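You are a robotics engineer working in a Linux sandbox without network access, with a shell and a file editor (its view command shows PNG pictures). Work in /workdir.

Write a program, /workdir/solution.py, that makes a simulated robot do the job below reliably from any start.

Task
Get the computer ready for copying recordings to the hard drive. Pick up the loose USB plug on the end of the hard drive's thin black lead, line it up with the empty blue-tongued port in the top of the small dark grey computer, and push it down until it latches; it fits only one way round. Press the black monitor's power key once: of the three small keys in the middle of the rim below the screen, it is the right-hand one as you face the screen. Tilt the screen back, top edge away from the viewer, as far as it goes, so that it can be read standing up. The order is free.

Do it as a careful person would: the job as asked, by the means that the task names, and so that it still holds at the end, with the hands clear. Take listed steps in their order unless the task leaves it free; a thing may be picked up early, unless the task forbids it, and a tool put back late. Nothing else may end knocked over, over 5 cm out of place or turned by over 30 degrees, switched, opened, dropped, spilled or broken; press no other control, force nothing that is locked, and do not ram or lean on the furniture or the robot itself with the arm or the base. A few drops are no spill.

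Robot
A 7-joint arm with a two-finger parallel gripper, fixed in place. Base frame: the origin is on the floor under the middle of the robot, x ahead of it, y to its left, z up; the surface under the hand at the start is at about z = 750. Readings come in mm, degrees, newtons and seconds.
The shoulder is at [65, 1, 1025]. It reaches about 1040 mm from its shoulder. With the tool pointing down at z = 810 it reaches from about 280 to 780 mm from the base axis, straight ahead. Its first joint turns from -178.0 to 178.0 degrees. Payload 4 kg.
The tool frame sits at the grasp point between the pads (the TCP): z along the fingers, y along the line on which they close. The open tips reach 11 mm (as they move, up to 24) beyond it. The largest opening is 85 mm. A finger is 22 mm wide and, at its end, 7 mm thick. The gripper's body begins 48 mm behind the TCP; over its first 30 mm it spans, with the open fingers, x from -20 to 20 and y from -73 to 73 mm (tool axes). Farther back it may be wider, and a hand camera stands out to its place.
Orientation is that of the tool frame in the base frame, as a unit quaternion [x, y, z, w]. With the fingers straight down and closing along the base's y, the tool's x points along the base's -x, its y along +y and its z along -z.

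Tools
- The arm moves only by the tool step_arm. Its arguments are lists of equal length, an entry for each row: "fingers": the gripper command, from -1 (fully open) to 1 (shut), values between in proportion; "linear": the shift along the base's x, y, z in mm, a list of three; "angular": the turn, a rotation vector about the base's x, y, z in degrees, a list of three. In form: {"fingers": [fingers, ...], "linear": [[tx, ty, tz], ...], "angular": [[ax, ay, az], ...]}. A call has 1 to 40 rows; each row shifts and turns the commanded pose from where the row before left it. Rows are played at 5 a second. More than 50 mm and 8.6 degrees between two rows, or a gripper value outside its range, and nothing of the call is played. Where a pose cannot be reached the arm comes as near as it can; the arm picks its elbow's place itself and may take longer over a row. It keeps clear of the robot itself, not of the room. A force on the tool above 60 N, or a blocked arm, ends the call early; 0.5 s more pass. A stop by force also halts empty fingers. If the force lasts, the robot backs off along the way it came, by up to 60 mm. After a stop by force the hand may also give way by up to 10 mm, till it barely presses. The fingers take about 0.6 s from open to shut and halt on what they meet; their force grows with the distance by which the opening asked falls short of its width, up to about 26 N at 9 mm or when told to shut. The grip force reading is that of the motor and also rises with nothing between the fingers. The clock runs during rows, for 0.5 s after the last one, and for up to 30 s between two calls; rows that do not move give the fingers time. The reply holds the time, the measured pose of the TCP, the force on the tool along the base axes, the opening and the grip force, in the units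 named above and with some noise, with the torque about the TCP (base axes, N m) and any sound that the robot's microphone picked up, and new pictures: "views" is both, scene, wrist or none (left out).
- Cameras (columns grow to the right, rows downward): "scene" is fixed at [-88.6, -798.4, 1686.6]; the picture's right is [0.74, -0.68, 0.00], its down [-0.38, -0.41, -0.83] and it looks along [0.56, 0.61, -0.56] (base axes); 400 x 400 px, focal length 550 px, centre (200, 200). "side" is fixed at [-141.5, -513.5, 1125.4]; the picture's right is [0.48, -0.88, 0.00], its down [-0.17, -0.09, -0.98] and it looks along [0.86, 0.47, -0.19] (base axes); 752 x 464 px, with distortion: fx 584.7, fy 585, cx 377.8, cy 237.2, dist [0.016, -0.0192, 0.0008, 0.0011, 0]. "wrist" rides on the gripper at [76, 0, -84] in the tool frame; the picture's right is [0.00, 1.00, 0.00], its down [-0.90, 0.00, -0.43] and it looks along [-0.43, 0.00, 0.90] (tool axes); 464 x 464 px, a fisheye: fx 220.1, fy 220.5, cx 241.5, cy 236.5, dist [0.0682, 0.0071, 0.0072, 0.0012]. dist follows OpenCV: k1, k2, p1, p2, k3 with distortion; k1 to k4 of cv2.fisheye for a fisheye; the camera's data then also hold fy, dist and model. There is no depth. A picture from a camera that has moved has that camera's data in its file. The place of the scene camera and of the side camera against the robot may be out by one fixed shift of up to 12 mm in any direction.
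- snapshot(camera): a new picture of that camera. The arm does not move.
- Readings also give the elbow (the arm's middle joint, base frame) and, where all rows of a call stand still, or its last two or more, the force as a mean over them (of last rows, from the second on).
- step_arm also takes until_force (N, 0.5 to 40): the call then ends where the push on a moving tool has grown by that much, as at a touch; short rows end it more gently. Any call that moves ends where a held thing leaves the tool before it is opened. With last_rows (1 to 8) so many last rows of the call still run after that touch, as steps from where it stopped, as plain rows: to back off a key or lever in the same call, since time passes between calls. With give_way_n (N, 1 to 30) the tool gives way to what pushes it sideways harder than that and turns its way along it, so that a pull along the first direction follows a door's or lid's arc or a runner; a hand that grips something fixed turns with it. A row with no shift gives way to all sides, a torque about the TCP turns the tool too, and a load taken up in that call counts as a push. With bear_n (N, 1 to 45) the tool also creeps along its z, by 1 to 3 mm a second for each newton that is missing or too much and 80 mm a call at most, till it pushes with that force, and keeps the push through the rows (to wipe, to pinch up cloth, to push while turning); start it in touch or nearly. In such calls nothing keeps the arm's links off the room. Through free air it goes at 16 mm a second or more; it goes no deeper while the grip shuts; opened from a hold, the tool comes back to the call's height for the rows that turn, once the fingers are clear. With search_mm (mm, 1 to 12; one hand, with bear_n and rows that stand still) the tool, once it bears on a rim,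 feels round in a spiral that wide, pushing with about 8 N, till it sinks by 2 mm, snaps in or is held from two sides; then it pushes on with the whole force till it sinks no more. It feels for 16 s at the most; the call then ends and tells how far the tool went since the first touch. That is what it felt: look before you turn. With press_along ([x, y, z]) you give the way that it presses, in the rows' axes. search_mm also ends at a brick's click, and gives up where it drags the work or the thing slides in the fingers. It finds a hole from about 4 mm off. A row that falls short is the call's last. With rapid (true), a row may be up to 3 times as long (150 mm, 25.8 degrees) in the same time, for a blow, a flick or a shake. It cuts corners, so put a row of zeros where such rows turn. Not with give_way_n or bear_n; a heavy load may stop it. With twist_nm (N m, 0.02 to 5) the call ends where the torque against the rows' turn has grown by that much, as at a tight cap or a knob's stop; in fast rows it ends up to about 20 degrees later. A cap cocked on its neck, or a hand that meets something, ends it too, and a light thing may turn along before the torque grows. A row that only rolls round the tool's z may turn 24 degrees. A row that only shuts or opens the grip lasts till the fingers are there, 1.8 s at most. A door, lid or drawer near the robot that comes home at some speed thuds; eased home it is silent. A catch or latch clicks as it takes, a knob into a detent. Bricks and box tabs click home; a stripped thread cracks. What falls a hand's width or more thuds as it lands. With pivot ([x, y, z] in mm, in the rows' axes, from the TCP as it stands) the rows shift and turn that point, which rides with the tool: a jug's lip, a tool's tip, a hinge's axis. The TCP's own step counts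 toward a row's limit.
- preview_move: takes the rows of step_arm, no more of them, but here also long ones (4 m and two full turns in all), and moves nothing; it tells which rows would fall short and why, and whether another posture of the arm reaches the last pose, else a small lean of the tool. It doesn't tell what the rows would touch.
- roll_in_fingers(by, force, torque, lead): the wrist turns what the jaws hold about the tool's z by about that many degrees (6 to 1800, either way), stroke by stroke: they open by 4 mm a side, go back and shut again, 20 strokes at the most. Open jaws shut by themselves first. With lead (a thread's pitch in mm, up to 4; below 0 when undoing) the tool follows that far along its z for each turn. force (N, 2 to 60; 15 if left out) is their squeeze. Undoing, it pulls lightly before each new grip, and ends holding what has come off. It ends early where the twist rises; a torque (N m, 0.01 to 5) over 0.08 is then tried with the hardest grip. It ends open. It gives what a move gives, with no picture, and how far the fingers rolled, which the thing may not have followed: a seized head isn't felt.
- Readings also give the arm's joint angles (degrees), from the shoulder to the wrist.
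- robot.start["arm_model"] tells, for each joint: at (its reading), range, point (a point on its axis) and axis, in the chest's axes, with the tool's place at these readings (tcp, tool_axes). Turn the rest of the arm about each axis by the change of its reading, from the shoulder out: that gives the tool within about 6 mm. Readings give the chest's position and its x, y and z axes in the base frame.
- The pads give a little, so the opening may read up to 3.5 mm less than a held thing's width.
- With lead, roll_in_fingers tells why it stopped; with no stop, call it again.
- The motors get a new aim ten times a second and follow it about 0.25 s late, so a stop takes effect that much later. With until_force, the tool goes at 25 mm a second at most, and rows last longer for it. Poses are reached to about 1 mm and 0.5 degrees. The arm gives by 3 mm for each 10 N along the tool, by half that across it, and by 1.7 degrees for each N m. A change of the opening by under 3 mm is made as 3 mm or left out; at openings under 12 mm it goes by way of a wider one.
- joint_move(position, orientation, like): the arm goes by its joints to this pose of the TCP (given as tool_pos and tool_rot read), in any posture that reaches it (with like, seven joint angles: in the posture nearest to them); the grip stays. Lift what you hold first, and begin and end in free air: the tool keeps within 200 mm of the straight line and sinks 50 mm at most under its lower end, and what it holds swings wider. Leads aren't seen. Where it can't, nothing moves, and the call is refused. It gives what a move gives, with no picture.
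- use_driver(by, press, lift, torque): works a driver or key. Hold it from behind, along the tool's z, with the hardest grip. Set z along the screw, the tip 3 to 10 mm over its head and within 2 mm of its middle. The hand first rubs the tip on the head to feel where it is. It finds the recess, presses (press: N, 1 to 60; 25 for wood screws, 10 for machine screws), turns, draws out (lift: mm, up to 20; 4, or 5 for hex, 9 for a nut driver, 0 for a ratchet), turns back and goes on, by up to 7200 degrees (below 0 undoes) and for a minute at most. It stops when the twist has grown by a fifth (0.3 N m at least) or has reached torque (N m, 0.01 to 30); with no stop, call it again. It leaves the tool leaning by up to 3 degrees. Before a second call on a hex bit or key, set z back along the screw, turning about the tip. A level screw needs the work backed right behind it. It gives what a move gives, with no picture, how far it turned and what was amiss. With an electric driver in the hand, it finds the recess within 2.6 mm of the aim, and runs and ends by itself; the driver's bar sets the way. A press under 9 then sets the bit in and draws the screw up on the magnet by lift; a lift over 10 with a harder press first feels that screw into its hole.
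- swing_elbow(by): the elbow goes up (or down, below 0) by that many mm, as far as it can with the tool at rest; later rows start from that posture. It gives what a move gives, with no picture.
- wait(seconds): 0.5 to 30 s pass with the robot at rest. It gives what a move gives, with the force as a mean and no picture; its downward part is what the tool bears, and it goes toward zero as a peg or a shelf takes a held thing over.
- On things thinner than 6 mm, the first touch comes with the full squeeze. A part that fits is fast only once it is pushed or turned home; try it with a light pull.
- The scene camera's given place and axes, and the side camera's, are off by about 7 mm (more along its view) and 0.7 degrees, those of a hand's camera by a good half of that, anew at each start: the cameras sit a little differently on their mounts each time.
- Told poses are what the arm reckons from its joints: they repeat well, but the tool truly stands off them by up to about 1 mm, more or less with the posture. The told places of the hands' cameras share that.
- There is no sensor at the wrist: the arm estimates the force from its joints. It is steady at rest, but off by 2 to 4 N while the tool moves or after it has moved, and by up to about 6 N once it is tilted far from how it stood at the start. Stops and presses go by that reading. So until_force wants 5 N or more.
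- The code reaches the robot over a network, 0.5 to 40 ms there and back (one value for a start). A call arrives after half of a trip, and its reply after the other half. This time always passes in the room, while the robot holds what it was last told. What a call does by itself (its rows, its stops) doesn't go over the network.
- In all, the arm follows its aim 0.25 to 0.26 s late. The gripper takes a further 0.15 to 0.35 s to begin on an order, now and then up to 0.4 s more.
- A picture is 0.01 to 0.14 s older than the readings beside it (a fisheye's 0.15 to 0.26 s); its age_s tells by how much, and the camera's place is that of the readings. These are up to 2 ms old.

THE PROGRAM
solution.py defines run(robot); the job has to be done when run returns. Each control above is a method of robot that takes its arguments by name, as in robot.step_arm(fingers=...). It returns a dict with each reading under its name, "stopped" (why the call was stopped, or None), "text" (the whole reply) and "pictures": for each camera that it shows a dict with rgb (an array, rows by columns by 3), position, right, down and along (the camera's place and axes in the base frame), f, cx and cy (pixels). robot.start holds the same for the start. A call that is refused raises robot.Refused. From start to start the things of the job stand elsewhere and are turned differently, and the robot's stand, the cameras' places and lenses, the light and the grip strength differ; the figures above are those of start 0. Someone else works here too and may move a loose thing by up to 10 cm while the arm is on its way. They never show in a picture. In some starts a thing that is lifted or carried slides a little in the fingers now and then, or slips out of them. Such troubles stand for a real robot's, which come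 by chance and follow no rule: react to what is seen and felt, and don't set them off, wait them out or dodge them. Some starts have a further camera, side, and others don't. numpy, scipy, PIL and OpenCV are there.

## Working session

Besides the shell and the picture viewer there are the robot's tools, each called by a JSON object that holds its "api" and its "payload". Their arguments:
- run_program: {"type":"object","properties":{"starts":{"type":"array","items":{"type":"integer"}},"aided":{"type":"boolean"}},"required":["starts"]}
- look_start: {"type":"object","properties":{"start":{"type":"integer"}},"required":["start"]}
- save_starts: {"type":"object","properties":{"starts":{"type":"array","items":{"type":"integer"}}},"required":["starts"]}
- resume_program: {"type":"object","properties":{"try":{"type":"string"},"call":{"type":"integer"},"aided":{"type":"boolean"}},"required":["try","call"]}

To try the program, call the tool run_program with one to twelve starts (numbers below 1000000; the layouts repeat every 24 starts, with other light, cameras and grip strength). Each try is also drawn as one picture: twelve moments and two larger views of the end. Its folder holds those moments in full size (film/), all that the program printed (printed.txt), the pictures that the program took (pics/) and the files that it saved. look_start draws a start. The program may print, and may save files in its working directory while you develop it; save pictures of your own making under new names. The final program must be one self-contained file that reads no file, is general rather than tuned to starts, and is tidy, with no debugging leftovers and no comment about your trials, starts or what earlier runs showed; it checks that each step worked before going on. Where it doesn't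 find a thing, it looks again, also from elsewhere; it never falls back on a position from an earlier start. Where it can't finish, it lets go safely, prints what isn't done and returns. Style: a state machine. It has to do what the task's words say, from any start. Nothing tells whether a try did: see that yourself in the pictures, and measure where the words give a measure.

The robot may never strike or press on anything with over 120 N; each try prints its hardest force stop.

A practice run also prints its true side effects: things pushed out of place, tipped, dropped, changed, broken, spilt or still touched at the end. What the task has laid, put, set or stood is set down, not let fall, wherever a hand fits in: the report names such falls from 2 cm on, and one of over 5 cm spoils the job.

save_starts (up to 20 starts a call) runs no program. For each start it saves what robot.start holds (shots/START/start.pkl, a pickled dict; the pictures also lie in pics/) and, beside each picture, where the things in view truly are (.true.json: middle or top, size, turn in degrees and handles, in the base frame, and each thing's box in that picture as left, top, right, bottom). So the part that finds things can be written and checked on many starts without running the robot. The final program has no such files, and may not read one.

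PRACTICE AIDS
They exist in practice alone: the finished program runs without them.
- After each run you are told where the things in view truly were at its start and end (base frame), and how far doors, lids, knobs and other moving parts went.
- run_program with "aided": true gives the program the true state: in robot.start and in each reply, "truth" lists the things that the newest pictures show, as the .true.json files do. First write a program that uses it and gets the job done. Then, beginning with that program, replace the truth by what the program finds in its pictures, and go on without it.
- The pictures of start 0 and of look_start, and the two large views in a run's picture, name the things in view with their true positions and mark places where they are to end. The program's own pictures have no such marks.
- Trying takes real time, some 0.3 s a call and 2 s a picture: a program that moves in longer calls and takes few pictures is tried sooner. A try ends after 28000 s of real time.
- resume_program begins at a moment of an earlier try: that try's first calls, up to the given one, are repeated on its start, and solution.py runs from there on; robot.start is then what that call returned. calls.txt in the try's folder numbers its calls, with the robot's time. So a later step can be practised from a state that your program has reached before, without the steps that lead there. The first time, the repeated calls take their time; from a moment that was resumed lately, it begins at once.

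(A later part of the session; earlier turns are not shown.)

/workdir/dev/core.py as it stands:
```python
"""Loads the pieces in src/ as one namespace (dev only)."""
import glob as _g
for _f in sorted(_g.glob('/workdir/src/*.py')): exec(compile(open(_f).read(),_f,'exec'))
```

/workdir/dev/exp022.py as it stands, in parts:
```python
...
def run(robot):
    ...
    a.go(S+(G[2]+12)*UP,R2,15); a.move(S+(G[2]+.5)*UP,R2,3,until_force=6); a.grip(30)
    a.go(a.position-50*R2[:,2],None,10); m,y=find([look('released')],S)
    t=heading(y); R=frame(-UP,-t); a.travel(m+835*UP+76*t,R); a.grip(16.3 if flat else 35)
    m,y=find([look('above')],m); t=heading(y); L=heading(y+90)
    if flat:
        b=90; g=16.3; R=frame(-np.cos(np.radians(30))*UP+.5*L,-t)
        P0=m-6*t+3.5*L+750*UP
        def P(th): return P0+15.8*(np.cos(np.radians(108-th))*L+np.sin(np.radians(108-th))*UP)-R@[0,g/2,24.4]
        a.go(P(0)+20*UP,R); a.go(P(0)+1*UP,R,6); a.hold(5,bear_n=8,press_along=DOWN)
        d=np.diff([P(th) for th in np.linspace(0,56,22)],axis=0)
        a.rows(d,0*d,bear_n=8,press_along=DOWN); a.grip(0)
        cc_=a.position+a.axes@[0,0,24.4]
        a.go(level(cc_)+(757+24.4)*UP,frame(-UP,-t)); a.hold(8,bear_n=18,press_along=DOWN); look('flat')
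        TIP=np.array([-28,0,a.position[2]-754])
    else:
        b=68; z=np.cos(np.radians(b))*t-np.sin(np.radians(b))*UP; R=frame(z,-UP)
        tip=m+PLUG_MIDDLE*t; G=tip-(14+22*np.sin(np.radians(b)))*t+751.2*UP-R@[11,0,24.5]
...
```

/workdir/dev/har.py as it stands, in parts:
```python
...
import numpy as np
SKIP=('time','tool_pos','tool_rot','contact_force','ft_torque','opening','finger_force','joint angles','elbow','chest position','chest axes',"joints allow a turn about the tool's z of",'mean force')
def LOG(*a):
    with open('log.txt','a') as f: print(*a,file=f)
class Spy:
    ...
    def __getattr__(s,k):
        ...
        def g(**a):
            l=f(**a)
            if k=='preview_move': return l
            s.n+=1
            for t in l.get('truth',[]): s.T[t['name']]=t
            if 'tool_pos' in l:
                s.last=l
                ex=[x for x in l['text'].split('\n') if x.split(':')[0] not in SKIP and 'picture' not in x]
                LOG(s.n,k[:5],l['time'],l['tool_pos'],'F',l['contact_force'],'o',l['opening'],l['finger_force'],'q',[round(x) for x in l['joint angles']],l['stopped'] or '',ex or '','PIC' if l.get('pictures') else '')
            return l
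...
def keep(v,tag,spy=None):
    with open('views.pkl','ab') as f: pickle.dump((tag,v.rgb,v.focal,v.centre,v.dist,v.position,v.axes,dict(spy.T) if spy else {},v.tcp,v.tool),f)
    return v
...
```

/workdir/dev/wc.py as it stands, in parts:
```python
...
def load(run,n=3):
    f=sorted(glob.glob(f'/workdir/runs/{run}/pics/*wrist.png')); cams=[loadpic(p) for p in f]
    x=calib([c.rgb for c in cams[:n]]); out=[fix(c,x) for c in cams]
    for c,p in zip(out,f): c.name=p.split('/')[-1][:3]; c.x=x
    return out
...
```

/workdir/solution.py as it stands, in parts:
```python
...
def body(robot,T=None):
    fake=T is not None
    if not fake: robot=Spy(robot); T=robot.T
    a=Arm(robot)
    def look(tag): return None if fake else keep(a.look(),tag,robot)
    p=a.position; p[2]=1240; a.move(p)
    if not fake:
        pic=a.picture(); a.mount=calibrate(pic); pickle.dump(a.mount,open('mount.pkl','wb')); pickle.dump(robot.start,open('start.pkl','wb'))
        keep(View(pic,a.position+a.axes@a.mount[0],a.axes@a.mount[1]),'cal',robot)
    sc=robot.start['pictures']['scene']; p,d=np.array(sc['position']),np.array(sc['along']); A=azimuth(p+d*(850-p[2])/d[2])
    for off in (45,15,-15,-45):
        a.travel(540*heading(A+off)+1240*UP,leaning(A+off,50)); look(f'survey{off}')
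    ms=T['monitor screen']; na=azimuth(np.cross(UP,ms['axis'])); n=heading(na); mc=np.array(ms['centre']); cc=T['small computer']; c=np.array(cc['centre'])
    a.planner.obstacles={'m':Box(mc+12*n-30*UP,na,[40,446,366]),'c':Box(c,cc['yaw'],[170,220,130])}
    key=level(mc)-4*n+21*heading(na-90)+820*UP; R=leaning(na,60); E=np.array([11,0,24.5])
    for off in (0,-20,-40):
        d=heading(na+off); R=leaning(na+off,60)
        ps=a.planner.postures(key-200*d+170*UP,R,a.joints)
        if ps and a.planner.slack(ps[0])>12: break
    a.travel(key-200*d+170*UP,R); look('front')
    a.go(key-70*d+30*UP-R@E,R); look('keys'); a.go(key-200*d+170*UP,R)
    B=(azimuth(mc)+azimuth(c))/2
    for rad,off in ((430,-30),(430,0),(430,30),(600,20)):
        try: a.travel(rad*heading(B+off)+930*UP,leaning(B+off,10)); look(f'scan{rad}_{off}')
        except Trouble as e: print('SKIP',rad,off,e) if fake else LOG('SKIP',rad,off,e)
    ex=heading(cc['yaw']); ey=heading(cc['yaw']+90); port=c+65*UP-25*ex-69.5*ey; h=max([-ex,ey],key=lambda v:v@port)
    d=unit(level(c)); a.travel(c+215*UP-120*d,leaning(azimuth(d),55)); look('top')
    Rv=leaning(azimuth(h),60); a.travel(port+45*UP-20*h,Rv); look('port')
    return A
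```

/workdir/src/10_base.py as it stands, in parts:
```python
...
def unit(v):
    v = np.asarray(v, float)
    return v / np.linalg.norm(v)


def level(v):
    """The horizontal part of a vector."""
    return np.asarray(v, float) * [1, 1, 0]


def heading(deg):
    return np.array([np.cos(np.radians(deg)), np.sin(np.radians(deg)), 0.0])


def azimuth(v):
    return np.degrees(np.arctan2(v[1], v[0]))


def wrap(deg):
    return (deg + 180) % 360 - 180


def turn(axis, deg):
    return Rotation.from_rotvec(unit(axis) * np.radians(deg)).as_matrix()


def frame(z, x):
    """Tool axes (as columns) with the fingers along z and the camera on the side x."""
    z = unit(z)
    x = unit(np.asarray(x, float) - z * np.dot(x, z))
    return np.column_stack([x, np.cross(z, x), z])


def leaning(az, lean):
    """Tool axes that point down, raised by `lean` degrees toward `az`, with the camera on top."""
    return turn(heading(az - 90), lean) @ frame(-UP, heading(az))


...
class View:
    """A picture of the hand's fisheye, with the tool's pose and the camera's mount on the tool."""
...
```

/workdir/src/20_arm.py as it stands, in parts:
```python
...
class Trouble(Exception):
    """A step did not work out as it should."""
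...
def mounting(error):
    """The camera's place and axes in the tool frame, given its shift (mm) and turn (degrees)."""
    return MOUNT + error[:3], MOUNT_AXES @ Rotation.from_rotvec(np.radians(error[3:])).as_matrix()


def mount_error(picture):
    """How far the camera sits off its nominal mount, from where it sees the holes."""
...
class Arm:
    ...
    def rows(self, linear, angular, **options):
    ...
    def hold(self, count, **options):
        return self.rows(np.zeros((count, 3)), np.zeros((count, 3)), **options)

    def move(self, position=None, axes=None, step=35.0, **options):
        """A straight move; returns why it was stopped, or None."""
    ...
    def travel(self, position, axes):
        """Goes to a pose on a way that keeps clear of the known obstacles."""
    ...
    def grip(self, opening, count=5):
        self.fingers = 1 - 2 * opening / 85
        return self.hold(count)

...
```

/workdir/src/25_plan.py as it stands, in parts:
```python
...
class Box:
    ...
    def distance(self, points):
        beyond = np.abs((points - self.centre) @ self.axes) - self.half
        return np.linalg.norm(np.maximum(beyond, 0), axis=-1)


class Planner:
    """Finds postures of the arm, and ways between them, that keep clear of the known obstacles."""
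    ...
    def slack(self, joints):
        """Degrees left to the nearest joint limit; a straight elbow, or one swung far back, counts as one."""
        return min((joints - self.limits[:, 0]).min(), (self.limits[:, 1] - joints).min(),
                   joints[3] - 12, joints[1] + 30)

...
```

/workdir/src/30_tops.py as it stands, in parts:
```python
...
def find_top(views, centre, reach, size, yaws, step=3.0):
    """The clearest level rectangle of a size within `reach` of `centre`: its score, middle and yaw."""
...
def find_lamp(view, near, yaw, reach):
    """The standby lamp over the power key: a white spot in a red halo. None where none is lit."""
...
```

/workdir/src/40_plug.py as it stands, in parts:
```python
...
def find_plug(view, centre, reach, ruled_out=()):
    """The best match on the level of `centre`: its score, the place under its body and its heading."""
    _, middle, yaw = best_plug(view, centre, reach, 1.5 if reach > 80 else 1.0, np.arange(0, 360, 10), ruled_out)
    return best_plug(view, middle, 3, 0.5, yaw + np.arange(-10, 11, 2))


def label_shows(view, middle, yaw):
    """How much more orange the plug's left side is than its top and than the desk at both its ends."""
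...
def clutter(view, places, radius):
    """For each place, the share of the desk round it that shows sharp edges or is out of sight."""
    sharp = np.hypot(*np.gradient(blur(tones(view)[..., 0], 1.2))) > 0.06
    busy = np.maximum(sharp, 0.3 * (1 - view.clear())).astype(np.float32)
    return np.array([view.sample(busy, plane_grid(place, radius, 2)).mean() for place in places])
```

```bash
cd /workdir && cat > src/60_job.py <<'E'


# ---------------------------------------------------------------- the job

FINGERTIP = 24.5            # how far the shut fingers reach beyond the TCP
HIGH = DESK + 490           # a height of the TCP that clears everything on the desk
PRESS_DOWN = {"press_along": [0, 0, -1]}


class Job:
    """A state machine: each state is a method that does one step, checks it and returns the next state."""

    def __init__(self, robot):
        self.robot, self.arm = robot, Arm(robot)
        self.parts = {"the plug is not latched in its port": [self.find_port, 8],
                      "the power key is not pressed": [self.find_key, 3],
                      "the screen is not tilted back": [self.push_screen, 3]}
        self.part, self.surveys = None, 0
        self.screen = self.facing = self.face = self.lamp_was_lit = None
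        self.computer = self.port = self.port_yaw = self.spot = None
        self.plug = self.plug_yaw = self.hint = None
        self.trail = []

    def run(self):
        state = self.next_part
        while state:
            try:
                state = state()
            except (Trouble, self.robot.Refused) as trouble:
                print(f"{state.__name__}: {trouble}")
                state = self.recover
        for undone in self.parts:
            print("Not done:", undone)

    def next_part(self):
        self.part = next((part for part, (_, tries) in self.parts.items() if tries > 0), None)
        if self.part is None:
            return self.withdraw
        return self.survey if self.screen is None else self.parts[self.part][0]

    def finish_part(self):
        del self.parts[self.part]
        return self.next_part

    def recover(self):
        """Lays down what the hand still holds, gets clear, and counts a failed try."""
        arm = self.arm
        with contextlib.suppress(Trouble, self.robot.Refused):
            if self.trail and self.holds_plug():
                for position, axes in self.trail[:0:-1]:
                    arm.go(position, axes, 20)
                self.lower_plug(*self.trail[0])
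        with contextlib.suppress(Trouble, self.robot.Refused):
            if self.trail:
                self.plug, self.hint = None, arm.position
            arm.grip(max(30, arm.opening))
            self.back_off()
        self.trail = []
        self.parts[self.part][1] -= 1
        return self.next_part

    def withdraw(self):
        with contextlib.suppress(Trouble, self.robot.Refused):
            az = azimuth(self.arm.position)
            self.arm.travel(400 * heading(az) + HIGH * UP, leaning(az, 10))

    def back_off(self):
        arm = self.arm
        if arm.position[2] < HIGH - 60:
            arm.go(arm.position - 55 * arm.axes[:, 2], step=12)
            arm.go(arm.position + 40 * UP)
        arm.grip(85)

    # ------------------------------------------------------------ looking round

    def look_from(self, camera, point):
        az = azimuth(point)
        sight = point - camera
        axes = leaning(az, np.clip(20 + np.degrees(np.arctan2(sight @ heading(az), -sight[2])), 0, 70))
        self.arm.travel(camera - axes @ MOUNT, axes)
        return self.arm.look()

    def look_over_desk(self, azimuths, radius=540):
        views = []
        for az in azimuths:
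            self.arm.travel(radius * heading(az) + HIGH * UP, leaning(az, 50))
            views.append(self.arm.look())
        return views

    def survey(self):
        """Looks over the desk from high up, calibrates the camera and finds the monitor and the computer."""
        arm, scene = self.arm, self.robot.start["pictures"]["scene"]
        if arm.position[2] > MONITOR_TOP:
            arm.move(level(arm.position) + HIGH * UP)
        sight = np.array(scene["along"])
        ahead = azimuth(scene["position"] + sight * (DESK + 100 - scene["position"][2]) / sight[2])
        spread = min(45 + 15 * self.surveys, 90)
        self.surveys += 1
        views = self.look_over_desk(ahead + np.arange(spread, -spread - 1, -30))
        arm.mount = mounting(np.median([mount_error(view.picture) for view in views], 0))
        views = [View(view.picture, view.tcp, view.tool, arm.mount) for view in views]
        middle, reach = 600 * heading(ahead), 400 + 5 * spread
        score, place, yaw = find_top(views, middle + COMPUTER_TOP * UP, reach, COMPUTER_SIZE, np.arange(0, 180, 3))
        if score > 0.38:
            self.note_computer(place, yaw)
        self.find_monitor(views, middle, reach, np.arange(0, 180, 1.5))
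        return self.next_part

    def note_computer(self, place, yaw):
        self.computer, self.port_yaw = place, yaw
        self.arm.planner.obstacles["computer"] = Box(place - 65 * UP, yaw, COMPUTER_SIZE + (130,))

    def find_monitor(self, views, near, reach, yaws):
        _, place, yaw = find_top(views, level(near) + MONITOR_TOP * UP, reach, MONITOR_SIZE, yaws)
        score, place, yaw = find_top(views, place, 12, MONITOR_SIZE, yaw + np.arange(-2, 2.1, 0.25), 1.5)
        if score < 0.33:
            self.screen = None
            raise Trouble("the monitor is not in sight")
        self.facing = yaw if heading(yaw) @ place > 0 else yaw + 180
        self.screen = level(place) - (MONITOR_SIZE[0] / 2 + 1) * heading(self.facing)
        self.arm.planner.obstacles["monitor"] = Box(
            self.screen + 22 * heading(self.facing) + (DESK + 183) * UP, self.facing, (44, MONITOR_SIZE[1], 366))

    def revisit_monitor(self):
        az = azimuth(self.screen)
        views = self.look_over_desk((az + 16, az - 14))
        self.find_monitor(views, self.screen, 130, self.facing + np.arange(-30, 30, 1.5))

    # ------------------------------------------------------------ the port

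    def overview(self):
        """A pose that has the computer's top in sight."""
        out = unit(level(self.computer))
        return self.computer + 150 * UP - 140 * out, leaning(azimuth(out), 48)

    def fit_port(self, view, yaws, reach):
        guesses = [find_port(view, self.computer + turn(UP, yaw) @ PORT_FROM_MIDDLE, yaw + np.arange(-4, 4.1, 1), reach)
                   for yaw in yaws]
        return max(guesses, key=lambda found: found[0])

    def find_port(self):
        """Finds the port, and the side from which the hand can bring the plug the right way round."""
        arm = self.arm
        if self.computer is None:
            self.screen = None
            raise Trouble("the computer is not in sight")
        arm.travel(*self.overview())
        score, port, yaw = self.fit_port(arm.look(), (self.port_yaw, self.port_yaw + 180), 50)
        if score < 0.65:
            self.computer = None
            raise Trouble("the computer's top is not where it was seen")
        self.note_computer(port - turn(UP, yaw) @ PORT_FROM_MIDDLE, yaw)
        self.by_width = heading(yaw + 90) @ port > heading(yaw + 180) @ port
        self.inward = heading(yaw + (90 if self.by_width else 180))
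        self.port_axes = leaning(azimuth(self.inward), 90 if self.by_width else EDGE_LEAN)
        close = port + 55 * UP - 22 * self.inward
        arm.go(close + 30 * UP - 50 * self.inward, self.port_axes)
        arm.go(close)
        score, self.port, _ = find_port(arm.look(), port, [yaw], 8, PORT_MARKS, 0.25)
        arm.go(close + 30 * UP - 50 * self.inward)
        arm.go(*self.overview())
        if score < 0.8:
            raise Trouble("the port does not show from close by")
        return self.seek_plug

    # ------------------------------------------------------------ the plug on the desk

    def seek_plug(self):
        """Looks down on one stretch of the desk after the other, the likeliest first."""
        left, right = sorted((azimuth(self.screen), azimuth(self.computer)), reverse=True)
        places = [radius * heading(az) + DESK * UP for radius in (480, 720)
                  for az in np.arange(right - 25, left + 40, 10000 / radius)] + [self.computer]
        hint = 480 * heading((left + right) / 2) if self.hint is None else self.hint
        ruled_out = []
        for place in sorted(places, key=lambda p: np.linalg.norm(level(p - hint))):
            try:
                view = self.look_from(place + 270 * UP - 0.35 * level(place) + 170 * unit(level(place)), place)
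            except Trouble:
                continue
            for _ in range(3):
                score, middle, yaw = find_plug(view, place, 100 if place is self.computer else 190, ruled_out)
                if score < 1.2:
                    break
                if self.has_label(middle, yaw):
                    self.plug, self.plug_yaw = middle, yaw
                    return self.choose_spot
                ruled_out.append(middle)
        raise Trouble("the plug is not in sight")

    def has_label(self, middle, yaw):
        """Whether the orange label shows on the left of what looks like the plug."""
        for up, along in itertools.product((250, 330), (0, 90, -90)):
            with contextlib.suppress(Trouble):
                view = self.look_from(middle + up * UP + 0.55 * up * heading(yaw + 90) + along * heading(yaw), middle)
                return label_shows(view, middle, yaw) > 0.1
        return False

    def sight_plug(self):
        """Finds the plug again from close by; tells whether it lies as it was thought to."""
        score, middle, yaw = find_plug(self.arm.look(), self.plug, 45)
        if score < 1.35:
            self.plug, self.hint = None, self.plug
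            raise Trouble("the plug is not where it was seen")
        unchanged = np.linalg.norm(middle - self.plug) < 12 and abs(wrap(yaw - self.plug_yaw)) < 15
        self.plug, self.plug_yaw = middle, yaw
        return unchanged

    def choose_spot(self):
        """Picks a bare piece of desk, well away from the monitor, where the hand has room to take the plug."""
        if self.spot is None:
            self.side = np.sign(wrap(azimuth(self.computer) - azimuth(self.screen)))
            places = np.array([radius * heading(azimuth(self.screen) + self.side * az) + DESK * UP
                               for radius in (440, 480, 520) for az in range(30, 64, 3)])
            gaps = self.arm.planner.obstacles["monitor"].distance(places)
            middle = places[np.abs(gaps - 300).argmin()]
            view = self.look_from(middle + 330 * UP, middle)
            self.spot = places[(clutter(view, places, 80) + np.abs(gaps - 300) / 2000).argmin()]
        return self.view_plug if np.linalg.norm(self.plug - self.spot) < 70 else self.shift_plug

    def holds_plug(self):
        return self.arm.fingers > 0.9 and 5 < self.arm.opening < 19

    def shifting_grasp(self):
        """A grasp of the plug from above that the arm can get to."""
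        arm, ahead = self.arm, heading(self.plug_yaw)
        for roll, lean, way in itertools.product((0, 25, -25), (28, 0, 50), (-1, 1)):
            axes = turn(ahead, roll) @ leaning(azimuth(way * ahead), lean)
            lowest = 1.2 + 11 * abs(axes[2, 0]) + 11 * abs(axes[2, 1])
            position = self.plug + way * lean / 5 * ahead + lowest * UP - FINGERTIP * axes[:, 2]
            if arm.planner.postures(position - 50 * axes[:, 2], axes, arm.joints):
                return position, axes
        raise Trouble("the plug lies out of reach")

    def shift_plug(self):
        """Takes the plug from where it lies and lays it on the bare spot."""
        arm = self.arm
        for _ in range(3):
            position, axes = self.shifting_grasp()
            arm.travel(position - 50 * axes[:, 2], axes)
            if self.sight_plug():
                break
        position, axes = self.shifting_grasp()
        arm.grip(30)
        arm.go(position - 22 * axes[:, 2], axes, 10)
        arm.move(position, axes, 4, until_force=8)
        arm.grip(0)
        self.trail = [(arm.position, axes)]
        if not self.holds_plug():
            raise Trouble("the fingers missed the plug")
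        height = arm.position[2] - self.plug[2]
        self.carry(arm.position + 60 * UP, axes, 10)
        yaw = azimuth(self.spot) + self.side * 110
        hand = azimuth(axes[:, 0])
        before = wrap(hand - azimuth(self.plug))
        after = wrap(hand + yaw - self.plug_yaw - azimuth(self.spot))
        swing = after - before + wrap(azimuth(self.spot) - azimuth(self.plug))
        start, end = arm.position, level(self.spot) + arm.position[2] * UP
        for share in (0.5, 1):
            self.carry(start + share * (end - start), turn(UP, share * swing) @ axes, 25)
        self.lower_plug(self.spot + height * UP, turn(UP, swing) @ axes)
        arm.grip(30)
        self.back_off()
        self.trail, self.plug = [], self.spot
        self.sight_plug()
        return self.view_plug

    def carry(self, position, axes, step):
        self.arm.go(position, axes, step)
        self.trail.append((position, axes))
        if not self.holds_plug():
            raise Trouble("the plug has slipped out")

    def lower_plug(self, position, axes):
        self.arm.go(position + 16 * UP, axes, 15)
        self.arm.move(position + 0.5 * UP, axes, 3, until_force=6)

    def view_plug(self):
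        """Measures the plug's place from straight above."""
        for _ in range(3):
            ahead = heading(self.plug_yaw)
            self.arm.travel(self.plug + 85 * UP + MOUNT[0] * ahead, frame(-UP, -ahead))
            if self.sight_plug():
                return self.grip_width if self.by_width else self.grip_faces
        raise Trouble("the plug does not lie still")

    def grip_faces(self):
        """Grips the plug by its broad faces, with the fingers slanted toward its tip."""
        arm, ahead = self.arm, heading(self.plug_yaw)
        axes = turn(heading(self.plug_yaw + 90), EDGE_LEAN - 90) @ frame(-UP, -ahead)
        position = self.plug - 12.4 * ahead + 1.2 * UP - axes @ [11, 0, FINGERTIP]
        arm.grip(35)
        arm.go(position - 30 * axes[:, 2], axes)
        arm.move(position, axes, 5, until_force=10)
        arm.grip(0)
        self.trail = [(arm.position, arm.axes)]
        if not 6.8 < arm.opening < 9.2 or arm.position[2] > position[2] + 3:
            raise Trouble("the plug does not sit square in the fingers")
        self.tip = arm.axes.T @ (self.plug + PLUG_MIDDLE * ahead + PLUG_WIDTH / 2 * UP - arm.position) * [1, 0, 1]
        return self.bring_plug

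    def grip_width(self):
        """Rolls the plug on to its label between the fingers, grips it across its width and beds it in."""
        arm, ahead, left = self.arm, heading(self.plug_yaw), heading(self.plug_yaw + 90)
        gap, upright = 16.0, frame(-UP, -ahead)
        axes = turn(ahead, 30) @ upright
        hinge = self.plug - 8 * ahead + 3.5 * left - axes @ [0, gap / 2, FINGERTIP]
        arc = [hinge + 15.8 * (np.cos(a) * left + np.sin(a) * UP) for a in np.radians(np.linspace(108, 52, 22))]
        arm.grip(gap)
        arm.go(arc[0] + 20 * UP, axes)
        arm.go(arc[0] + UP, axes, 6)
        arm.hold(5, bear_n=8, **PRESS_DOWN)
        arm.rows(np.diff(arc, axis=0), np.zeros((21, 3)), bear_n=8, **PRESS_DOWN)
        arm.grip(0)
        arm.go(level(arm.position + FINGERTIP * arm.axes[:, 2]) + (DESK + 10 + FINGERTIP) * UP, upright)
        arm.hold(8, bear_n=20, **PRESS_DOWN)
        rocking = np.outer(np.repeat([2.5, -2.5, 2.5, -2.5], [3, 6, 6, 3]), left)
        arm.rows(0 * rocking, rocking, bear_n=20, pivot=[0, 0, -22], **PRESS_DOWN)
        arm.hold(3, bear_n=10, **PRESS_DOWN)
        self.trail = [(arm.position, arm.axes)]
        if not 14.3 < arm.opening < 15.4 or arm.position[2] > DESK + FINGERTIP + 3:
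            raise Trouble("the plug does not sit square in the fingers")
        self.tip = np.array([-PLUG_MIDDLE - 8, 0, arm.position[2] - DESK - 4])
        return self.bring_plug

    # ------------------------------------------------------------ plugging in

    def bring_plug(self):
        """Carries the plug, tip down, to the port, and checks on the way that the computer has stayed."""
        arm, az = self.arm, azimuth(self.computer)
        self.carry(arm.position + 80 * UP, arm.axes, 12)
        self.carry(500 * heading(az) + (DESK + 160) * UP, leaning(az, 0), 25)
        self.carry(*self.overview(), 20)
        score, port, yaw = self.fit_port(arm.look(), [self.port_yaw], 50)
        if score < 0.4 or np.linalg.norm(port - self.port) > 8:
            raise Trouble("the computer is not where it was")
        self.carry(self.over_port(-50, 0, 50), self.port_axes, 15)
        self.carry(self.over_port(0, 0, 25), self.port_axes, 12)
        return self.feel_for_hole

    def over_port(self, inward, aside, up):
        """Where the TCP is when the plug's tip is so far from the port."""
        return self.port + self.port_frame() @ [inward, aside, up] - self.port_axes @ self.tip

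    def port_frame(self):
        return turn(UP, azimuth(self.inward))

    def tip_offset(self):
        """From the port to the plug's tip: inward, aside and up."""
        return (self.arm.position + self.arm.axes @ self.tip - self.port) @ self.port_frame()

    def nudge(self, shift, count, **options):
        """Shifts the commanded pose (inward, aside, up), whatever the hand presses on."""
        self.arm.rows([self.port_frame() @ shift / count] * count, np.zeros((count, 3)), **options)
        if not self.holds_plug():
            raise Trouble("the plug has slipped out")

    def feel_for_hole(self):
        """Draws the plug's tip lightly over the port, line by line, until it drops in."""
        for start, aside in SWEEPS:
            if self.sweep(start, aside):
                return self.push_home
            self.nudge([0, 0, 8], 3)
        raise Trouble("the plug does not find the port")

    def sweep(self, start, aside):
        arm, way = self.arm, -np.sign(start)
        arm.go(self.over_port(start, aside, 7), self.port_axes, 6)
        self.nudge([0, 0, -14], 20, until_force=5)
        if not arm.reply["stopped"]:
            return True
        self.nudge([0, 0, -PRELOAD], 2)
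        first, drawn = self.tip_offset(), 0.0
        while True:
            now = self.tip_offset()
            gone = way * (now[0] - first[0])
            note("sweep", now, drawn - gone)
            if now[2] < first[2] - 1.5 or drawn - gone > 7:
                self.nudge([-way * (drawn - gone), 0, 0], 3)
                return True
            if gone > 2 * abs(start):
                return False
            self.nudge([2.4 * way, np.clip(0.6 * (aside - now[1]), -0.6, 0.6), 0], 4)
            drawn += 2.4

    def push_home(self):
        arm = self.arm
        arm.heard = ""
        for _ in range(3):
            arm.hold(10, bear_n=20, **PRESS_DOWN)
            note("push", self.tip_offset(), arm.heard)
            if "snap" in arm.heard:
                return self.let_go
        raise Trouble("the plug does not latch")

    def let_go(self):
        self.arm.hold(3, bear_n=2, **PRESS_DOWN)
        self.arm.grip(35)
        self.trail = []
        self.back_off()
        self.arm.go(*self.overview())
        self.arm.look()
        return self.finish_part

    # ------------------------------------------------------------ the monitor

    def facing_pose(self, point):
        """Tool axes that put the shut fingers' upper edge on a point of the screen, and that edge."""
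        arm, options = self.arm, []
        for off in (0, -20, 20, -40, 40):
            axes, edge = leaning(self.facing + off, 60), np.array([11, 4 * np.sign(off), FINGERTIP])
            postures = arm.planner.postures(point - 90 * heading(self.facing + off) + 40 * UP - axes @ edge,
                                            axes, arm.joints)
            if postures:
                options.append((min(arm.planner.slack(postures[0]), 15), -abs(off), off, axes, axes @ edge))
        if not options:
            raise Trouble("the monitor is out of reach")
        return max(options, key=lambda option: option[:3])[3:]

    def find_key(self):
        self.revisit_monitor()
        arm, into = self.arm, heading(self.facing)
        self.face = self.screen
        self.key = self.screen - 3 * into + 3 * heading(self.facing - 90) + KEY_HEIGHT * UP
        axes, self.edge = self.facing_pose(self.key)
        self.key_view = self.key - 70 * unit(level(axes[:, 2])) + 30 * UP - self.edge
        arm.travel(self.key_view - 50 * axes[:, 2] + 50 * UP, axes)
        arm.go(self.key_view, axes)
        lamp = find_lamp(arm.look(), self.key, self.facing, 30)
        if self.lamp_was_lit is None:
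            self.lamp_was_lit = lamp is not None
        if self.lamp_was_lit != (lamp is not None):
            self.back_off()
            return self.finish_part
        if lamp is not None:
            self.key = level(lamp) - 1.2 * into + 1.1 * heading(self.facing - 90) + KEY_HEIGHT * UP
            self.face = (self.screen + 2 * (level(lamp) + 1.8 * into)) / 3
        return self.press_key

    def press_key(self):
        """Presses and lets go in one stroke; a deeper stroke follows only where nothing has happened."""
        arm, into = self.arm, heading(self.facing)
        for depth in (6, 9, 12):
            arm.grip(0)
            arm.go(self.key - 10 * into + 1.5 * heading(self.facing - 90) + 0.5 * UP - self.edge, step=15)
            arm.heard, step = "", (10 + depth) / 12 * into
            arm.rows([step] * 12 + [0 * step] + [-3 * step] * 4, np.zeros((17, 3)))
            arm.go(self.key_view, step=15)
            arm.grip(85)
            lit = find_lamp(arm.look(), self.key, self.facing, 30) is not None
            if lit != self.lamp_was_lit or "click" in arm.heard:
                self.back_off()
                return self.finish_part
        raise Trouble("the key does not give")

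    def push_screen(self):
        """Pushes the top of the rim back until the hinge is at its stop, and no harder."""
        if self.face is None:
            self.revisit_monitor()
            self.face = self.screen
        arm, into = self.arm, heading(self.facing)
        rim = self.face + (MONITOR_TOP - 11) * UP
        axes, edge = self.facing_pose(rim)
        arm.travel(rim - 90 * into + 40 * UP - edge, axes)
        arm.grip(0)
        arm.go(rim - 12 * into - edge, axes, 20)
        forces, gone = [], 0.0
        while gone < TILT_TRAVEL + 5 and len(forces) < 30:
            step = (2.0 if gone < TILT_TRAVEL - 18 else 0.8) * into
            if arm.rows([step] * 3 + [0 * step] * 2, np.zeros((5, 3))):
                break
            gone = (arm.position + edge - rim) @ into
            forces.append(-np.dot(arm.reply["contact_force"], into))
            note("tilt", gone, forces[-1], arm.position[2] + edge[2])
            if gone > TILT_TRAVEL - 5 and forces[-1] > np.median(forces[3:]) + 2.5:
                break
        arm.rows([-1.5 * into] * 14, np.zeros((14, 3)))
        self.back_off()
        return self.check_screen

    def check_screen(self):
        self.revisit_monitor()
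        note("tilted", (self.screen - self.face) @ heading(self.facing))
        if (self.screen - self.face) @ heading(self.facing) < TILT_TRAVEL - 4:
            raise Trouble("the screen is not all the way back")
        return self.finish_part


EDGE_LEAN = 68
TILT_TRAVEL = 51.5
PRELOAD = 1.5
SWEEPS = [(5, 0), (-5, 0.9), (5, -0.9), (-12, 0), (12, 0.9), (-12, -0.9), (8, 1.8), (-8, -1.8)]


def note(*_):
    pass


def run(robot):
    Job(robot).run()
E
cat > dev/wrap.py <<'E'
"""Dev wrapper: runs the job with logging."""
import sys,traceback; sys.path.insert(0,'/workdir/dev')
from har import *
import core
np.set_printoptions(precision=1,suppress=True,linewidth=200)
def fmt(x): return round(float(x),2) if isinstance(x,(float,np.floating)) else x
def devrun(robot,prepare=None):
    spy=Spy(robot); cur=['?']; J=[None]
    core.note=lambda *a: LOG('  #',*map(fmt,a))
    look=core.Arm.look
    def look2(a):
        v=keep(look(a),cur[0],spy); t={x['name']:x for x in a.reply.get('truth',[])}.get('hard drive plug')
        if t: LOG('  # plug',t['centre'],t['foot_top_z'],'in tool',a.axes.T@(t['centre']-a.position))
        return v
    core.Arm.look=look2
    for name in 'find_plug find_port find_top label_shows find_lamp'.split():
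        def w(f,name=name):
            def g(*a,**k):
                r=f(*a,**k); LOG('  #',name,*(map(fmt,r) if isinstance(r,tuple) else [fmt(r)])); return r
            return g
        setattr(core,name,w(getattr(core,name)))
    job=core.Job(spy); state=prepare(job) if prepare else job.next_part
    try:
        while state:
            cur[0]=state.__name__; LOG('==',cur[0],'call',spy.n)
            with open('states.pkl','ab') as f: pickle.dump((spy.n,cur[0],snap(job)),f)
            try: state=state()
            except (core.Trouble,robot.Refused) as e:
                LOG('!!',cur[0],e); print(cur[0],str(e)[:80]); state=job.recover
        LOG('END',list(job.parts)); print('END',list(job.parts))
    except Exception: LOG('CRASH',traceback.format_exc()); print('CRASH')
def snap(job):
    d={k:v for k,v in vars(job).items() if k not in('robot','arm','parts')}
    d['_parts']={k:v[1] for k,v in job.parts.items()}; a=job.arm
    d['_arm']=dict(mount=a.mount,fingers=a.fingers,aim=a.aim); d['_obs']={k:vars(b) for k,b in a.planner.obstacles.items()}
    return d
def resumer(run,call):
    def prepare(job):
        with open(f'/workdir/runs/{run}/states.pkl','rb') as f:
            found=None
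            while True:
                try: n,name,d=pickle.load(f)
                except EOFError: break
                if n==call: found=name,d
        name,d=found
        job.arm.planner=core.Planner(pickle.load(open(f'/workdir/shots/{int(run.split("start")[1])%24}/start.pkl','rb'))) if 'arm_model' not in job.robot.start else job.arm.planner
        for k in list(job.parts):
            if k in d['_parts']: job.parts[k][1]=d['_parts'][k]
            else: del job.parts[k]
        vars(job.arm).update(d['_arm'])
        for k,b in d['_obs'].items(): o=core.Box.__new__(core.Box); vars(o).update(b); job.arm.planner.obstacles[k]=o
        vars(job).update({k:v for k,v in d.items() if k[0]!='_'})
        return getattr(job,name)
    return prepare
E
cat > dev/sol_dev.py <<'E'
import sys; sys.path.insert(0,'/workdir/dev')
from wrap import *
def run(robot): devrun(robot)
E
cp dev/sol_dev.py solution.py
cat > dev/lg.sh <<'E'
#!/bin/bash
# lg.sh RUN : the log without the per-call lines
grep -E '^(==|!!|  #|END|CRASH|Trace|  File|[A-Za-z]*Error)|heard|stopped in' /workdir/runs/$1/log.txt | sed -e "s/stopped in row \([0-9]*\): \([^;]*\);.*/STOP \1 \2/" -e 's/ q \[[^]]*\]//' | cut -c1-${2:-170}
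E
chmod +x dev/lg.sh; python -c "import sys; sys.path.insert(0,'dev'); import wrap"; grep -n "arm_model" runs/028_start3/*.py | head -2
```

```text
(no output)
```

{"api": "run_program", "payload": {"starts": [10], "aided": true}}

```text
start 10: the program ran to its end; ended at 1345 s after 635 calls; force stops 3, the hardest at 89 N; side effects: monitor was pushed out of place; picture: runs/034_start10/film.png
truly, at the start (base frame, mm): hard drive plug middle [442.0, -159.0, 757.0], turned 33.0 degrees; small computer middle [933.0, 89.0, 815.0], turned 179.0 degrees; monitor power key middle [621.0, -348.0, 820.0], slid to -0.0 (shut 0.0, open 1.0); monitor screen middle [636.0, -334.0, 962.0], turned to 0.0 degrees (shut -15.0, open 4.0); tuner display middle [516.0, -295.0, 800.0], turned to -0.0 degrees (shut -150.0, open 150.0); monitor dimmer key middle [599.0, -312.0, 820.0], slid to -0.0 (shut 0.0, open 1.0); pliers handle middle [433.0, -278.0, 758.0], turned to -0.0 degrees (shut 0.0, open 62.0); clip tuner middle [513.0, -304.0, 774.0], turned -26.0 degrees; side cutting pliers middle [352.0, -279.0, 757.0], turned -90.0 degrees; mahogany ukulele c string tuning peg middle [460.0, -318.0, 768.0], turned to -0.0 degrees (shut 0.0, open 360.0); mahogany ukulele g string tuning peg middle [445.0, -349.0, 776.0], turned to -0.0 degrees (shut 0.0, open 360.0); medium white string offcut middle [422.0, -297.0, 752.0]; monitor brighter key middle [610.0, -330.0, 820.0], slid to -0.0 (shut 0.0, open 1.0); long white string offcut middle [314.0, -342.0, 754.0]; medium white string offcut middle [336.0, -358.0, 756.0]; hard drive lead middle [540.0, -27.0, 753.0]
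truly, at the end (base frame, mm): hard drive plug middle [498.0, 164.0, 754.0], turned 114.0 degrees; small computer middle [933.0, 89.0, 815.0], turned 179.0 degrees; monitor power key middle [647.0, -312.0, 836.0], slid to -0.0 (shut 0.0, open 1.0); monitor screen middle [698.0, -291.0, 969.0], turned to -15.0 degrees (shut -15.0, open 4.0)
truly, parts that move: monitor power key slides from 0 (shut) to 1 (open) mm: -0 at the start, -0 to 1 on the way, -0 at the end; monitor screen turns from -15 (shut) to 4 (open) degrees: 0 at the start, -15 to 4 on the way, -15 at the end; tuner display turns from -150 (shut) to 150 (open) degrees: -0 at the start, -0 to -0 on the way, -0 at the end; monitor dimmer key slides from 0 (shut) to 1 (open) mm: -0 at the start, -0 to -0 on the way, -0 at the end; pliers handle turns from 0 (shut) to 62 (open) degrees: -0 at the start, -0 to -0 on the way, -0 at the end; mahogany ukulele c string tuning peg turns from 0 (shut) to 360 (open) degrees: -0 at the start, -0 to -0 on the way, -0 at the end; mahogany ukulele g string tuning peg turns from 0 (shut) to 360 (open) degrees: -0 at the start, -0 to -0 on the way, -0 at the end; monitor brighter key slides from 0 (shut) to 1 (open) mm: -0 at the start, -0 to -0 on the way, -0 at the end
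push_home the plug does not latch
seek_plug the plug is not in sight
seek_plug the plug is not in sight
seek_plug the plug is not in sight
seek_plug the plug is not in sight
seek_plug the plug is not in sight
seek_plug the plug is not in sight
seek_plug the plug is not in sight
END ['the plug is not latched in its port']
```

```bash
cd /workdir && dev/lg.sh 034_start10 | head -120; dev/lg.sh 034_start10 | grep -n -A200 "== find_key" | cut -c1-150 | head -70
```

```text
== next_part call 0
== survey call 0
  # plug [442.0, -159.0, 757.0] [750.0, 765.0] in tool [-606.1  438.7   29.3]
  # plug [442.0, -159.0, 757.0] [750.0, 765.0] in tool [-481.3  292.3  179.8]
  # plug [442.0, -159.0, 757.0] [750.0, 765.0] in tool [-418.4   71.2  252.4]
  # plug [442.0, -159.0, 757.0] [750.0, 765.0] in tool [-436.2 -172.6  230.1]
  # find_top 0.56 [931.7  88.5 880. ] 177
  # find_top 0.55 [ 635. -341. 1115.] 30.0
  # find_top 0.52 [ 636.3 -340.2 1115. ] 30.0
== next_part call 11
== find_port call 11
  # plug [442.0, -159.0, 757.0] [750.0, 765.0] in tool [-451.   199.3  -94.1]
  # find_port 0.9 [962.2 158.1 880. ] 179.0
  # find_port 0.55 [908.9 -24.1 880. ] 359.0
  # plug [442.0, -159.0, 757.0] [750.0, 765.0] in tool [-351.2  325.3 -388.3]
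  # find_port 0.95 [962.6 158.1 880. ] 179.0
== seek_plug call 20
  # plug [442.0, -159.0, 757.0] [750.0, 765.0] in tool [-28.2  61.3 158.1]
  # find_plug 1.87 [ 443.6 -158.3  750. ] 180
  # plug [442.0, -159.0, 757.0] [750.0, 765.0] in tool [ -11.2 -128.   148.3]
  # label_shows 0.32
== choose_spot call 29
  # plug [442.0, -159.0, 757.0] [750.0, 765.0] in tool [-141.4  295.   180.4]
== shift_plug call 34
  # plug [442.0, -159.0, 757.0] [750.0, 765.0] in tool [-5.5  0.8 70.7]
  # find_plug 1.97 [ 443.5 -158.3  750. ] 184
  # plug [491.0, 166.0, 758.0] [750.0, 765.0] in tool [-26.2   1.7 110.3]
  # find_plug 1.66 [491.9 164.5 750. ] 86
== view_plug call 52
  # plug [491.0, 166.0, 758.0] [750.0, 765.0] in tool [74.8  0.8 77.4]
  # find_plug 1.93 [490.4 165.6 750. ] 86
== grip_faces call 55
== bring_plug call 59
  # plug [812.0, 77.0, 1013.0] [989.0, 1038.0] in tool [-3.4 -0.1 23.3]
  # find_port 0.75 [962.8 157.6 880. ] 179.0
== feel_for_hole call 65
67 step_ 139.8 [946.6, 158.8, 914.2] F [-1.4, 2.7, 0.4] o 8.1 25.6 STOP 16 the force on the tool changed by as much as was asked
  # sweep [4.9 0.5 0.5] 0.0
  # sweep [4.2 0.3 0.5] 1.7
  # sweep [1.5 0.1 0.7] 1.46
  # sweep [-2.3  0.4  0.3] -0.01
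  # sweep [-4.1 -0.1  0.2] 0.65
  # sweep [-4.6 -0.5  0.2] 2.51
  # sweep [-6.2 -0.7  0.2] 3.37
77 step_ 155.8 [936.4, 159.5, 914.0] F [-1.8, 1.7, -2.8] o 8.1 26.3 STOP 17 the force on the tool changed by as much as was asked
  # sweep [-4.9  1.  -0.4] 0.0
  # sweep [-2.7  0.5 -0.2] 0.24
  # sweep [-0.9  0.6  0.1] 0.84
  # sweep [1.1 0.6 0.3] 1.19
  # sweep [3.3 0.8 0.4] 1.45
  # sweep [5.2 0.8 0.7] 1.9
86 step_ 168.8 [946.6, 156.8, 914.5] F [-1.1, 3.4, 0.3] o 8.1 25.8 STOP 16 the force on the tool changed by as much as was asked
  # sweep [ 4.9 -1.6  0.8] 0.0
  # sweep [ 3.  -1.5  0.7] 0.51
  # sweep [ 1.5 -1.8  0.6] 1.41
  # sweep [-1.5 -1.8  0.6] 0.81
  # sweep [-4.9  0.3 -0.8] -0.18
== push_home call 92
  # push [-4.3  0.3 -0.9] 
  # push [-4.   0.2 -0.9] 
  # push [-3.9  0.3 -0.9] 
!! push_home the plug does not latch
== recover call 95
== next_part call 107
== find_port call 107
  # plug [498.0, 164.0, 754.0] [750.0, 758.0] in tool [-398.2 -116.7  -28.8]
  # find_port 0.88 [962.4 157.7 880. ] 179.0
  # find_port 0.53 [909.3 -24.4 880. ] 359.0
  # plug [498.0, 164.0, 754.0] [750.0, 758.0] in tool [-334.8   -0.6 -341.1]
  # find_port 0.95 [962.9 158.3 880. ] 179.0
== seek_plug call 117
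  # plug [498.0, 164.0, 754.0] [750.0, 758.0] in tool [ 18.9 -87.9 178.2]
  # find_plug 1.23 [500.7 157.8 750. ] 22
  # plug [498.0, 164.0, 754.0] [750.0, 758.0] in tool [ -8.9 130.9 147.1]
  # label_shows -0.05
  # find_plug 0.78 [688.6  39.6 750. ] 230
  # plug [498.0, 164.0, 754.0] [750.0, 758.0] in tool [ 16.7 100.7 177.2]
  # find_plug 0.91 [582.9 309.3 750. ] 346
  # plug [498.0, 164.0, 754.0] [750.0, 758.0] in tool [-174.8  -25.    60.3]
  # find_plug 1.56 [730.3 236.8 750. ] 204
  # plug [498.0, 164.0, 754.0] [750.0, 758.0] in tool [-241.7 -140.1   75.9]
  # label_shows 0.0
  # find_plug 1.41 [720.7 260.7 750. ] 184
  # plug [498.0, 164.0, 754.0] [750.0, 758.0] in tool [-221.8 -116.8   35.2]
  # label_shows -0.01
  # find_plug 1.2 [753.3 306.1 750. ] 82
  # plug [498.0, 164.0, 754.0] [750.0, 758.0] in tool [-219.6  104.5  -32.6]
  # label_shows -0.03
  # plug [498.0, 164.0, 754.0] [750.0, 758.0] in tool [-183.1  100.9   53.8]
  # find_plug 1.0 [564.2 379.6 750. ] 190
  # plug [498.0, 164.0, 754.0] [750.0, 758.0] in tool [ -42.2 -265.6  157. ]
  # find_plug 1.24 [ 409.3 -258.4  750. ] 148
  # plug [498.0, 164.0, 754.0] [750.0, 758.0] in tool [-151.  -541.2   97.6]
  # label_shows -0.23
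  # find_plug 0.82 [ 245.8 -118.8  750. ] 46
  # plug [498.0, 164.0, 754.0] [750.0, 758.0] in tool [-192.6 -149.9   46.7]
  # find_plug 1.14 [715.8  58.3 750. ] 34
  # plug [498.0, 164.0, 754.0] [750.0, 758.0] in tool [-214.5  222.    30. ]
  # find_plug 0.95 [753.9 413.6 750. ] 118
  # plug [498.0, 164.0, 754.0] [750.0, 758.0] in tool [-159.1 -408.9  114.9]
  # find_plug 0.92 [ 330.6 -243.6  750. ] 124
  # plug [498.0, 164.0, 754.0] [750.0, 758.0] in tool [-401.1 -115.1  -41.1]
  # find_plug 0.82 [884.1 171.9 880. ] 276
  # plug [498.0, 164.0, 754.0] [750.0, 758.0] in tool [-316.5 -498.4   58.3]
  # find_plug 1.1 [ 455.5 -264.6  750. ] 66
  # plug [498.0, 164.0, 754.0] [750.0, 758.0] in tool [-375.3 -444.8  -86.8]
  # find_plug 1.52 [ 648.9 -321.1  750. ] 318
  # find_plug 0.93 [ 512.6 -379.6  750. ] 316
  # plug [498.0, 164.0, 754.0] [750.0, 758.0] in tool [-467.2 -497.6 -157. ]
  # find_plug 0.96 [ 304.7 -685.6  750. ] 238
!! seek_plug the plug is not in sight
== recover call 179
== next_part call 183
== find_port call 183
  # plug [498.0, 164.0, 754.0] [750.0, 758.0] in tool [-399.3 -114.6  -29.6]
  # find_port 0.9 [962.2 157.8 880. ] 179.0
  # find_port 0.57 [909.2 -24.3 880. ] 359.0
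  # plug [498.0, 164.0, 754.0] [750.0, 758.0] in tool [-334.5    2.3 -341.6]
  # find_port 0.96 [962.8 158.1 880. ] 179.0
== seek_plug call 195
379:== find_key call 581
380-  # plug [498.0, 164.0, 754.0] [750.0, 758.0] in tool [-432.1 -269.8  241.9]
381-  # plug [498.0, 164.0, 754.0] [750.0, 758.0] in tool [-556.3 -460.1   91. ]
382-  # find_top 0.43 [ 690.6 -298.8 1115. ] 16.5
383-  # find_top 0.4 [ 690.3 -292.6 1115. ] 16.75
384-  # plug [498.0, 164.0, 754.0] [750.0, 758.0] in tool [ -54.7 -495.1  101.9]
385-  # find_lamp None
386-== press_key call 591
387-594 step_ 1273.8 [645.7, -313.0, 823.4] F [-12.0, -2.7, 3.6] o 0.0 21.3  ['heard: click', 'stops so far: 3, the hardest at 89 N'] 
388-596 step_ 1278.4 [649.0, -303.4, 821.2] F [-4.2, 2.6, 0.8] o 0.0 20.2  ['heard: click, click, click', 'stops so far: 3, the hardest at 89 N'] 
389-  # plug [498.0, 164.0, 754.0] [750.0, 758.0] in tool [ -54.2 -495.4  101.7]
390-  # find_lamp [ 676.6 -300.5  825. ]
391-== finish_part call 603
392-== next_part call 603
393-== push_screen call 603
394-  # tilt -6.07 11.04 1104.58
395-  # tilt 2.35 6.45 1100.48
396-  # tilt 5.94 9.25 1100.98
397-  # tilt 12.41 9.28 1102.18
398-  # tilt 17.98 9.61 1102.68
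399-  # tilt 25.06 10.07 1103.18
400-  # tilt 31.02 8.89 1103.08
401-  # tilt 37.06 8.86 1103.68
402-  # tilt 40.04 8.54 1103.68
403-  # tilt 41.69 8.53 1103.78
404-  # tilt 43.93 9.41 1104.18
405-  # tilt 45.35 11.31 1104.08
406-  # tilt 48.33 9.78 1104.68
407-  # tilt 50.71 10.07 1104.68
408-  # tilt 53.39 10.78 1105.38
409-  # tilt 56.6 17.16 1105.88
410-== check_screen call 628
411-  # plug [498.0, 164.0, 754.0] [750.0, 758.0] in tool [-416.2 -228.2  260.5]
412-  # plug [498.0, 164.0, 754.0] [750.0, 758.0] in tool [-530.6 -433.5  123.2]
413-  # find_top 0.4 [ 736.2 -277.1 1115. ] 18.25
414-  # find_top 0.36 [ 736.2 -277.1 1115. ] 18.75
415-  # tilted 48.5
416-== finish_part call 634
417-== next_part call 634
418-== withdraw call 634
419-END ['the plug is not latched in its port']
```

```bash
cd /workdir && grep -n -B3 -A2 "stopped in\|blocked\|stops so far: . " runs/034_start10/log.txt | grep -v "#" | grep -B3 -A1 -v "as much as was asked" | grep -B3 -A1 "joint.*stop" | cut -c1-230 | head -30; grep -n "joint.*stop" runs/034_start10/log.txt | cut -c1-250 | head -5; sed -n '/^92 step/,/^107 /p' runs/034_start10/log.txt | cut -c1-150 | head -30
```

```text
276:172 joint 358.2 [627.4, -184.7, 1078.8] F [-10.6, 1.7, 6.9] o 85.5 1.3 q [-14, 32, 3, 58, 4, 80, -14] the force on the tool passed its limit at 89 N (the readings are from after the stop); the commanded pose is now the measured one ['stops so far
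277:173 joint 359.4 [658.2, -164.1, 1078.2] F [-14.9, 8.8, 13.9] o 85.2 0.9 q [-9, 39, 5, 46, 6, 86, -20] the force on the tool passed its limit at 85 N (the readings are from after the stop); the commanded pose is now the measured one ['stops so far
278:174 joint 361.3 [665.7, -165.4, 1079.1] F [-4.1, 0.2, 10.3] o 85.5 1.3 q [-8, 34, 4, 56, 8, 76, -24] the force on the tool passed its limit at 75 N (the readings are from after the stop); the commanded pose is now the measured one ['stops so far:
280:175 joint 365.2 [423.6, -51.9, 1268.5] F [0.2, 2.8, -1.6] o 84.8 0.0 q [-10, -8, -2, 78, 0, 85, 0]  ['stops so far: 3, the hardest at 89 N'] 
281:176 joint 368.3 [240.3, -320.9, 1268.3] F [-0.3, 2.0, -0.7] o 84.8 0.0 q [-60, -8, 0, 78, 0, 85, 0]  ['stops so far: 3, the hardest at 89 N'] 
92 step_ 176.0 [937.0, 158.9, 913.1] F [-2.3, 2.4, 1.4] o 8.1 25.7 q [36, 68, 47, 69, 19, -13, -63]   
== push_home call 92
93 step_ 178.6 [936.6, 158.8, 912.3] F [-12.3, 1.1, 20.1] o 8.1 25.3 q [38, 70, 50, 70, 16, -15, -63]   
  # push [-4.3  0.3 -0.9] 
94 step_ 181.1 [936.8, 158.8, 912.3] F [-9.8, 0.9, 20.0] o 8.1 25.6 q [38, 70, 50, 70, 15, -15, -63]   
  # push [-4.   0.2 -0.9] 
95 step_ 183.6 [936.9, 158.9, 912.3] F [-9.4, 1.0, 19.8] o 8.1 25.9 q [38, 70, 50, 70, 15, -15, -63]   
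  # push [-3.9  0.3 -0.9] 
!! push_home the plug does not latch
== recover call 95
96 step_ 185.2 [942.0, 158.1, 917.9] F [-3.2, 2.9, -1.1] o 8.1 26.0 q [33, 66, 41, 66, 23, -9, -62]   
97 step_ 186.9 [941.4, 158.1, 937.7] F [-2.7, 3.0, -0.2] o 8.1 26.4 q [34, 65, 43, 68, 22, -10, -61]   
98 step_ 188.0 [892.3, 159.8, 963.0] F [-3.1, 2.2, -1.4] o 8.1 26.1 q [41, 60, 48, 80, 19, -14, -59]   
99 step_ 190.3 [796.3, 75.2, 1030.8] F [-1.4, 3.7, -0.9] o 8.1 25.6 q [-7, 35, -22, 83, 41, 19, -34]   
100 step_ 194.2 [497.0, 46.8, 909.4] F [-0.5, 0.7, -0.6] o 8.1 26.3 q [-18, 31, -35, 98, 21, 58, -20]   
101 step_ 198.1 [488.5, 153.4, 858.5] F [-1.9, 1.6, -0.3] o 8.1 25.6 q [-10, 33, -21, 108, -17, 37, -89]   
102 step_ 199.6 [488.9, 154.0, 794.0] F [-1.3, 2.3, -0.6] o 8.1 26.2 q [-10, 41, -21, 110, -18, 28, -85]   
103 step_ 201.3 [488.5, 153.8, 779.6] F [-2.2, 1.4, 0.7] o 8.1 25.7 q [-10, 43, -21, 111, -18, 25, -84]   
104 step_ 203.4 [488.7, 153.9, 778.5] F [-1.5, 1.6, -1.0] o 30.4 0.1 q [-10, 43, -21, 111, -18, 25, -84]   
105 step_ 204.9 [486.8, 133.3, 829.4] F [0.3, 1.2, 0.1] o 30.4 0.0 q [-13, 37, -22, 110, -16, 33, -86]   
106 step_ 205.8 [486.7, 132.8, 870.3] F [-1.3, 3.1, -0.1] o 30.4 0.1 q [-13, 32, -22, 108, -17, 40, -87]   
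107 step_ 208.1 [486.8, 132.8, 870.1] F [-1.3, 3.2, -0.3] o 84.8 0.0 q [-13, 32, -22, 108, -17, 40, -87]   
```

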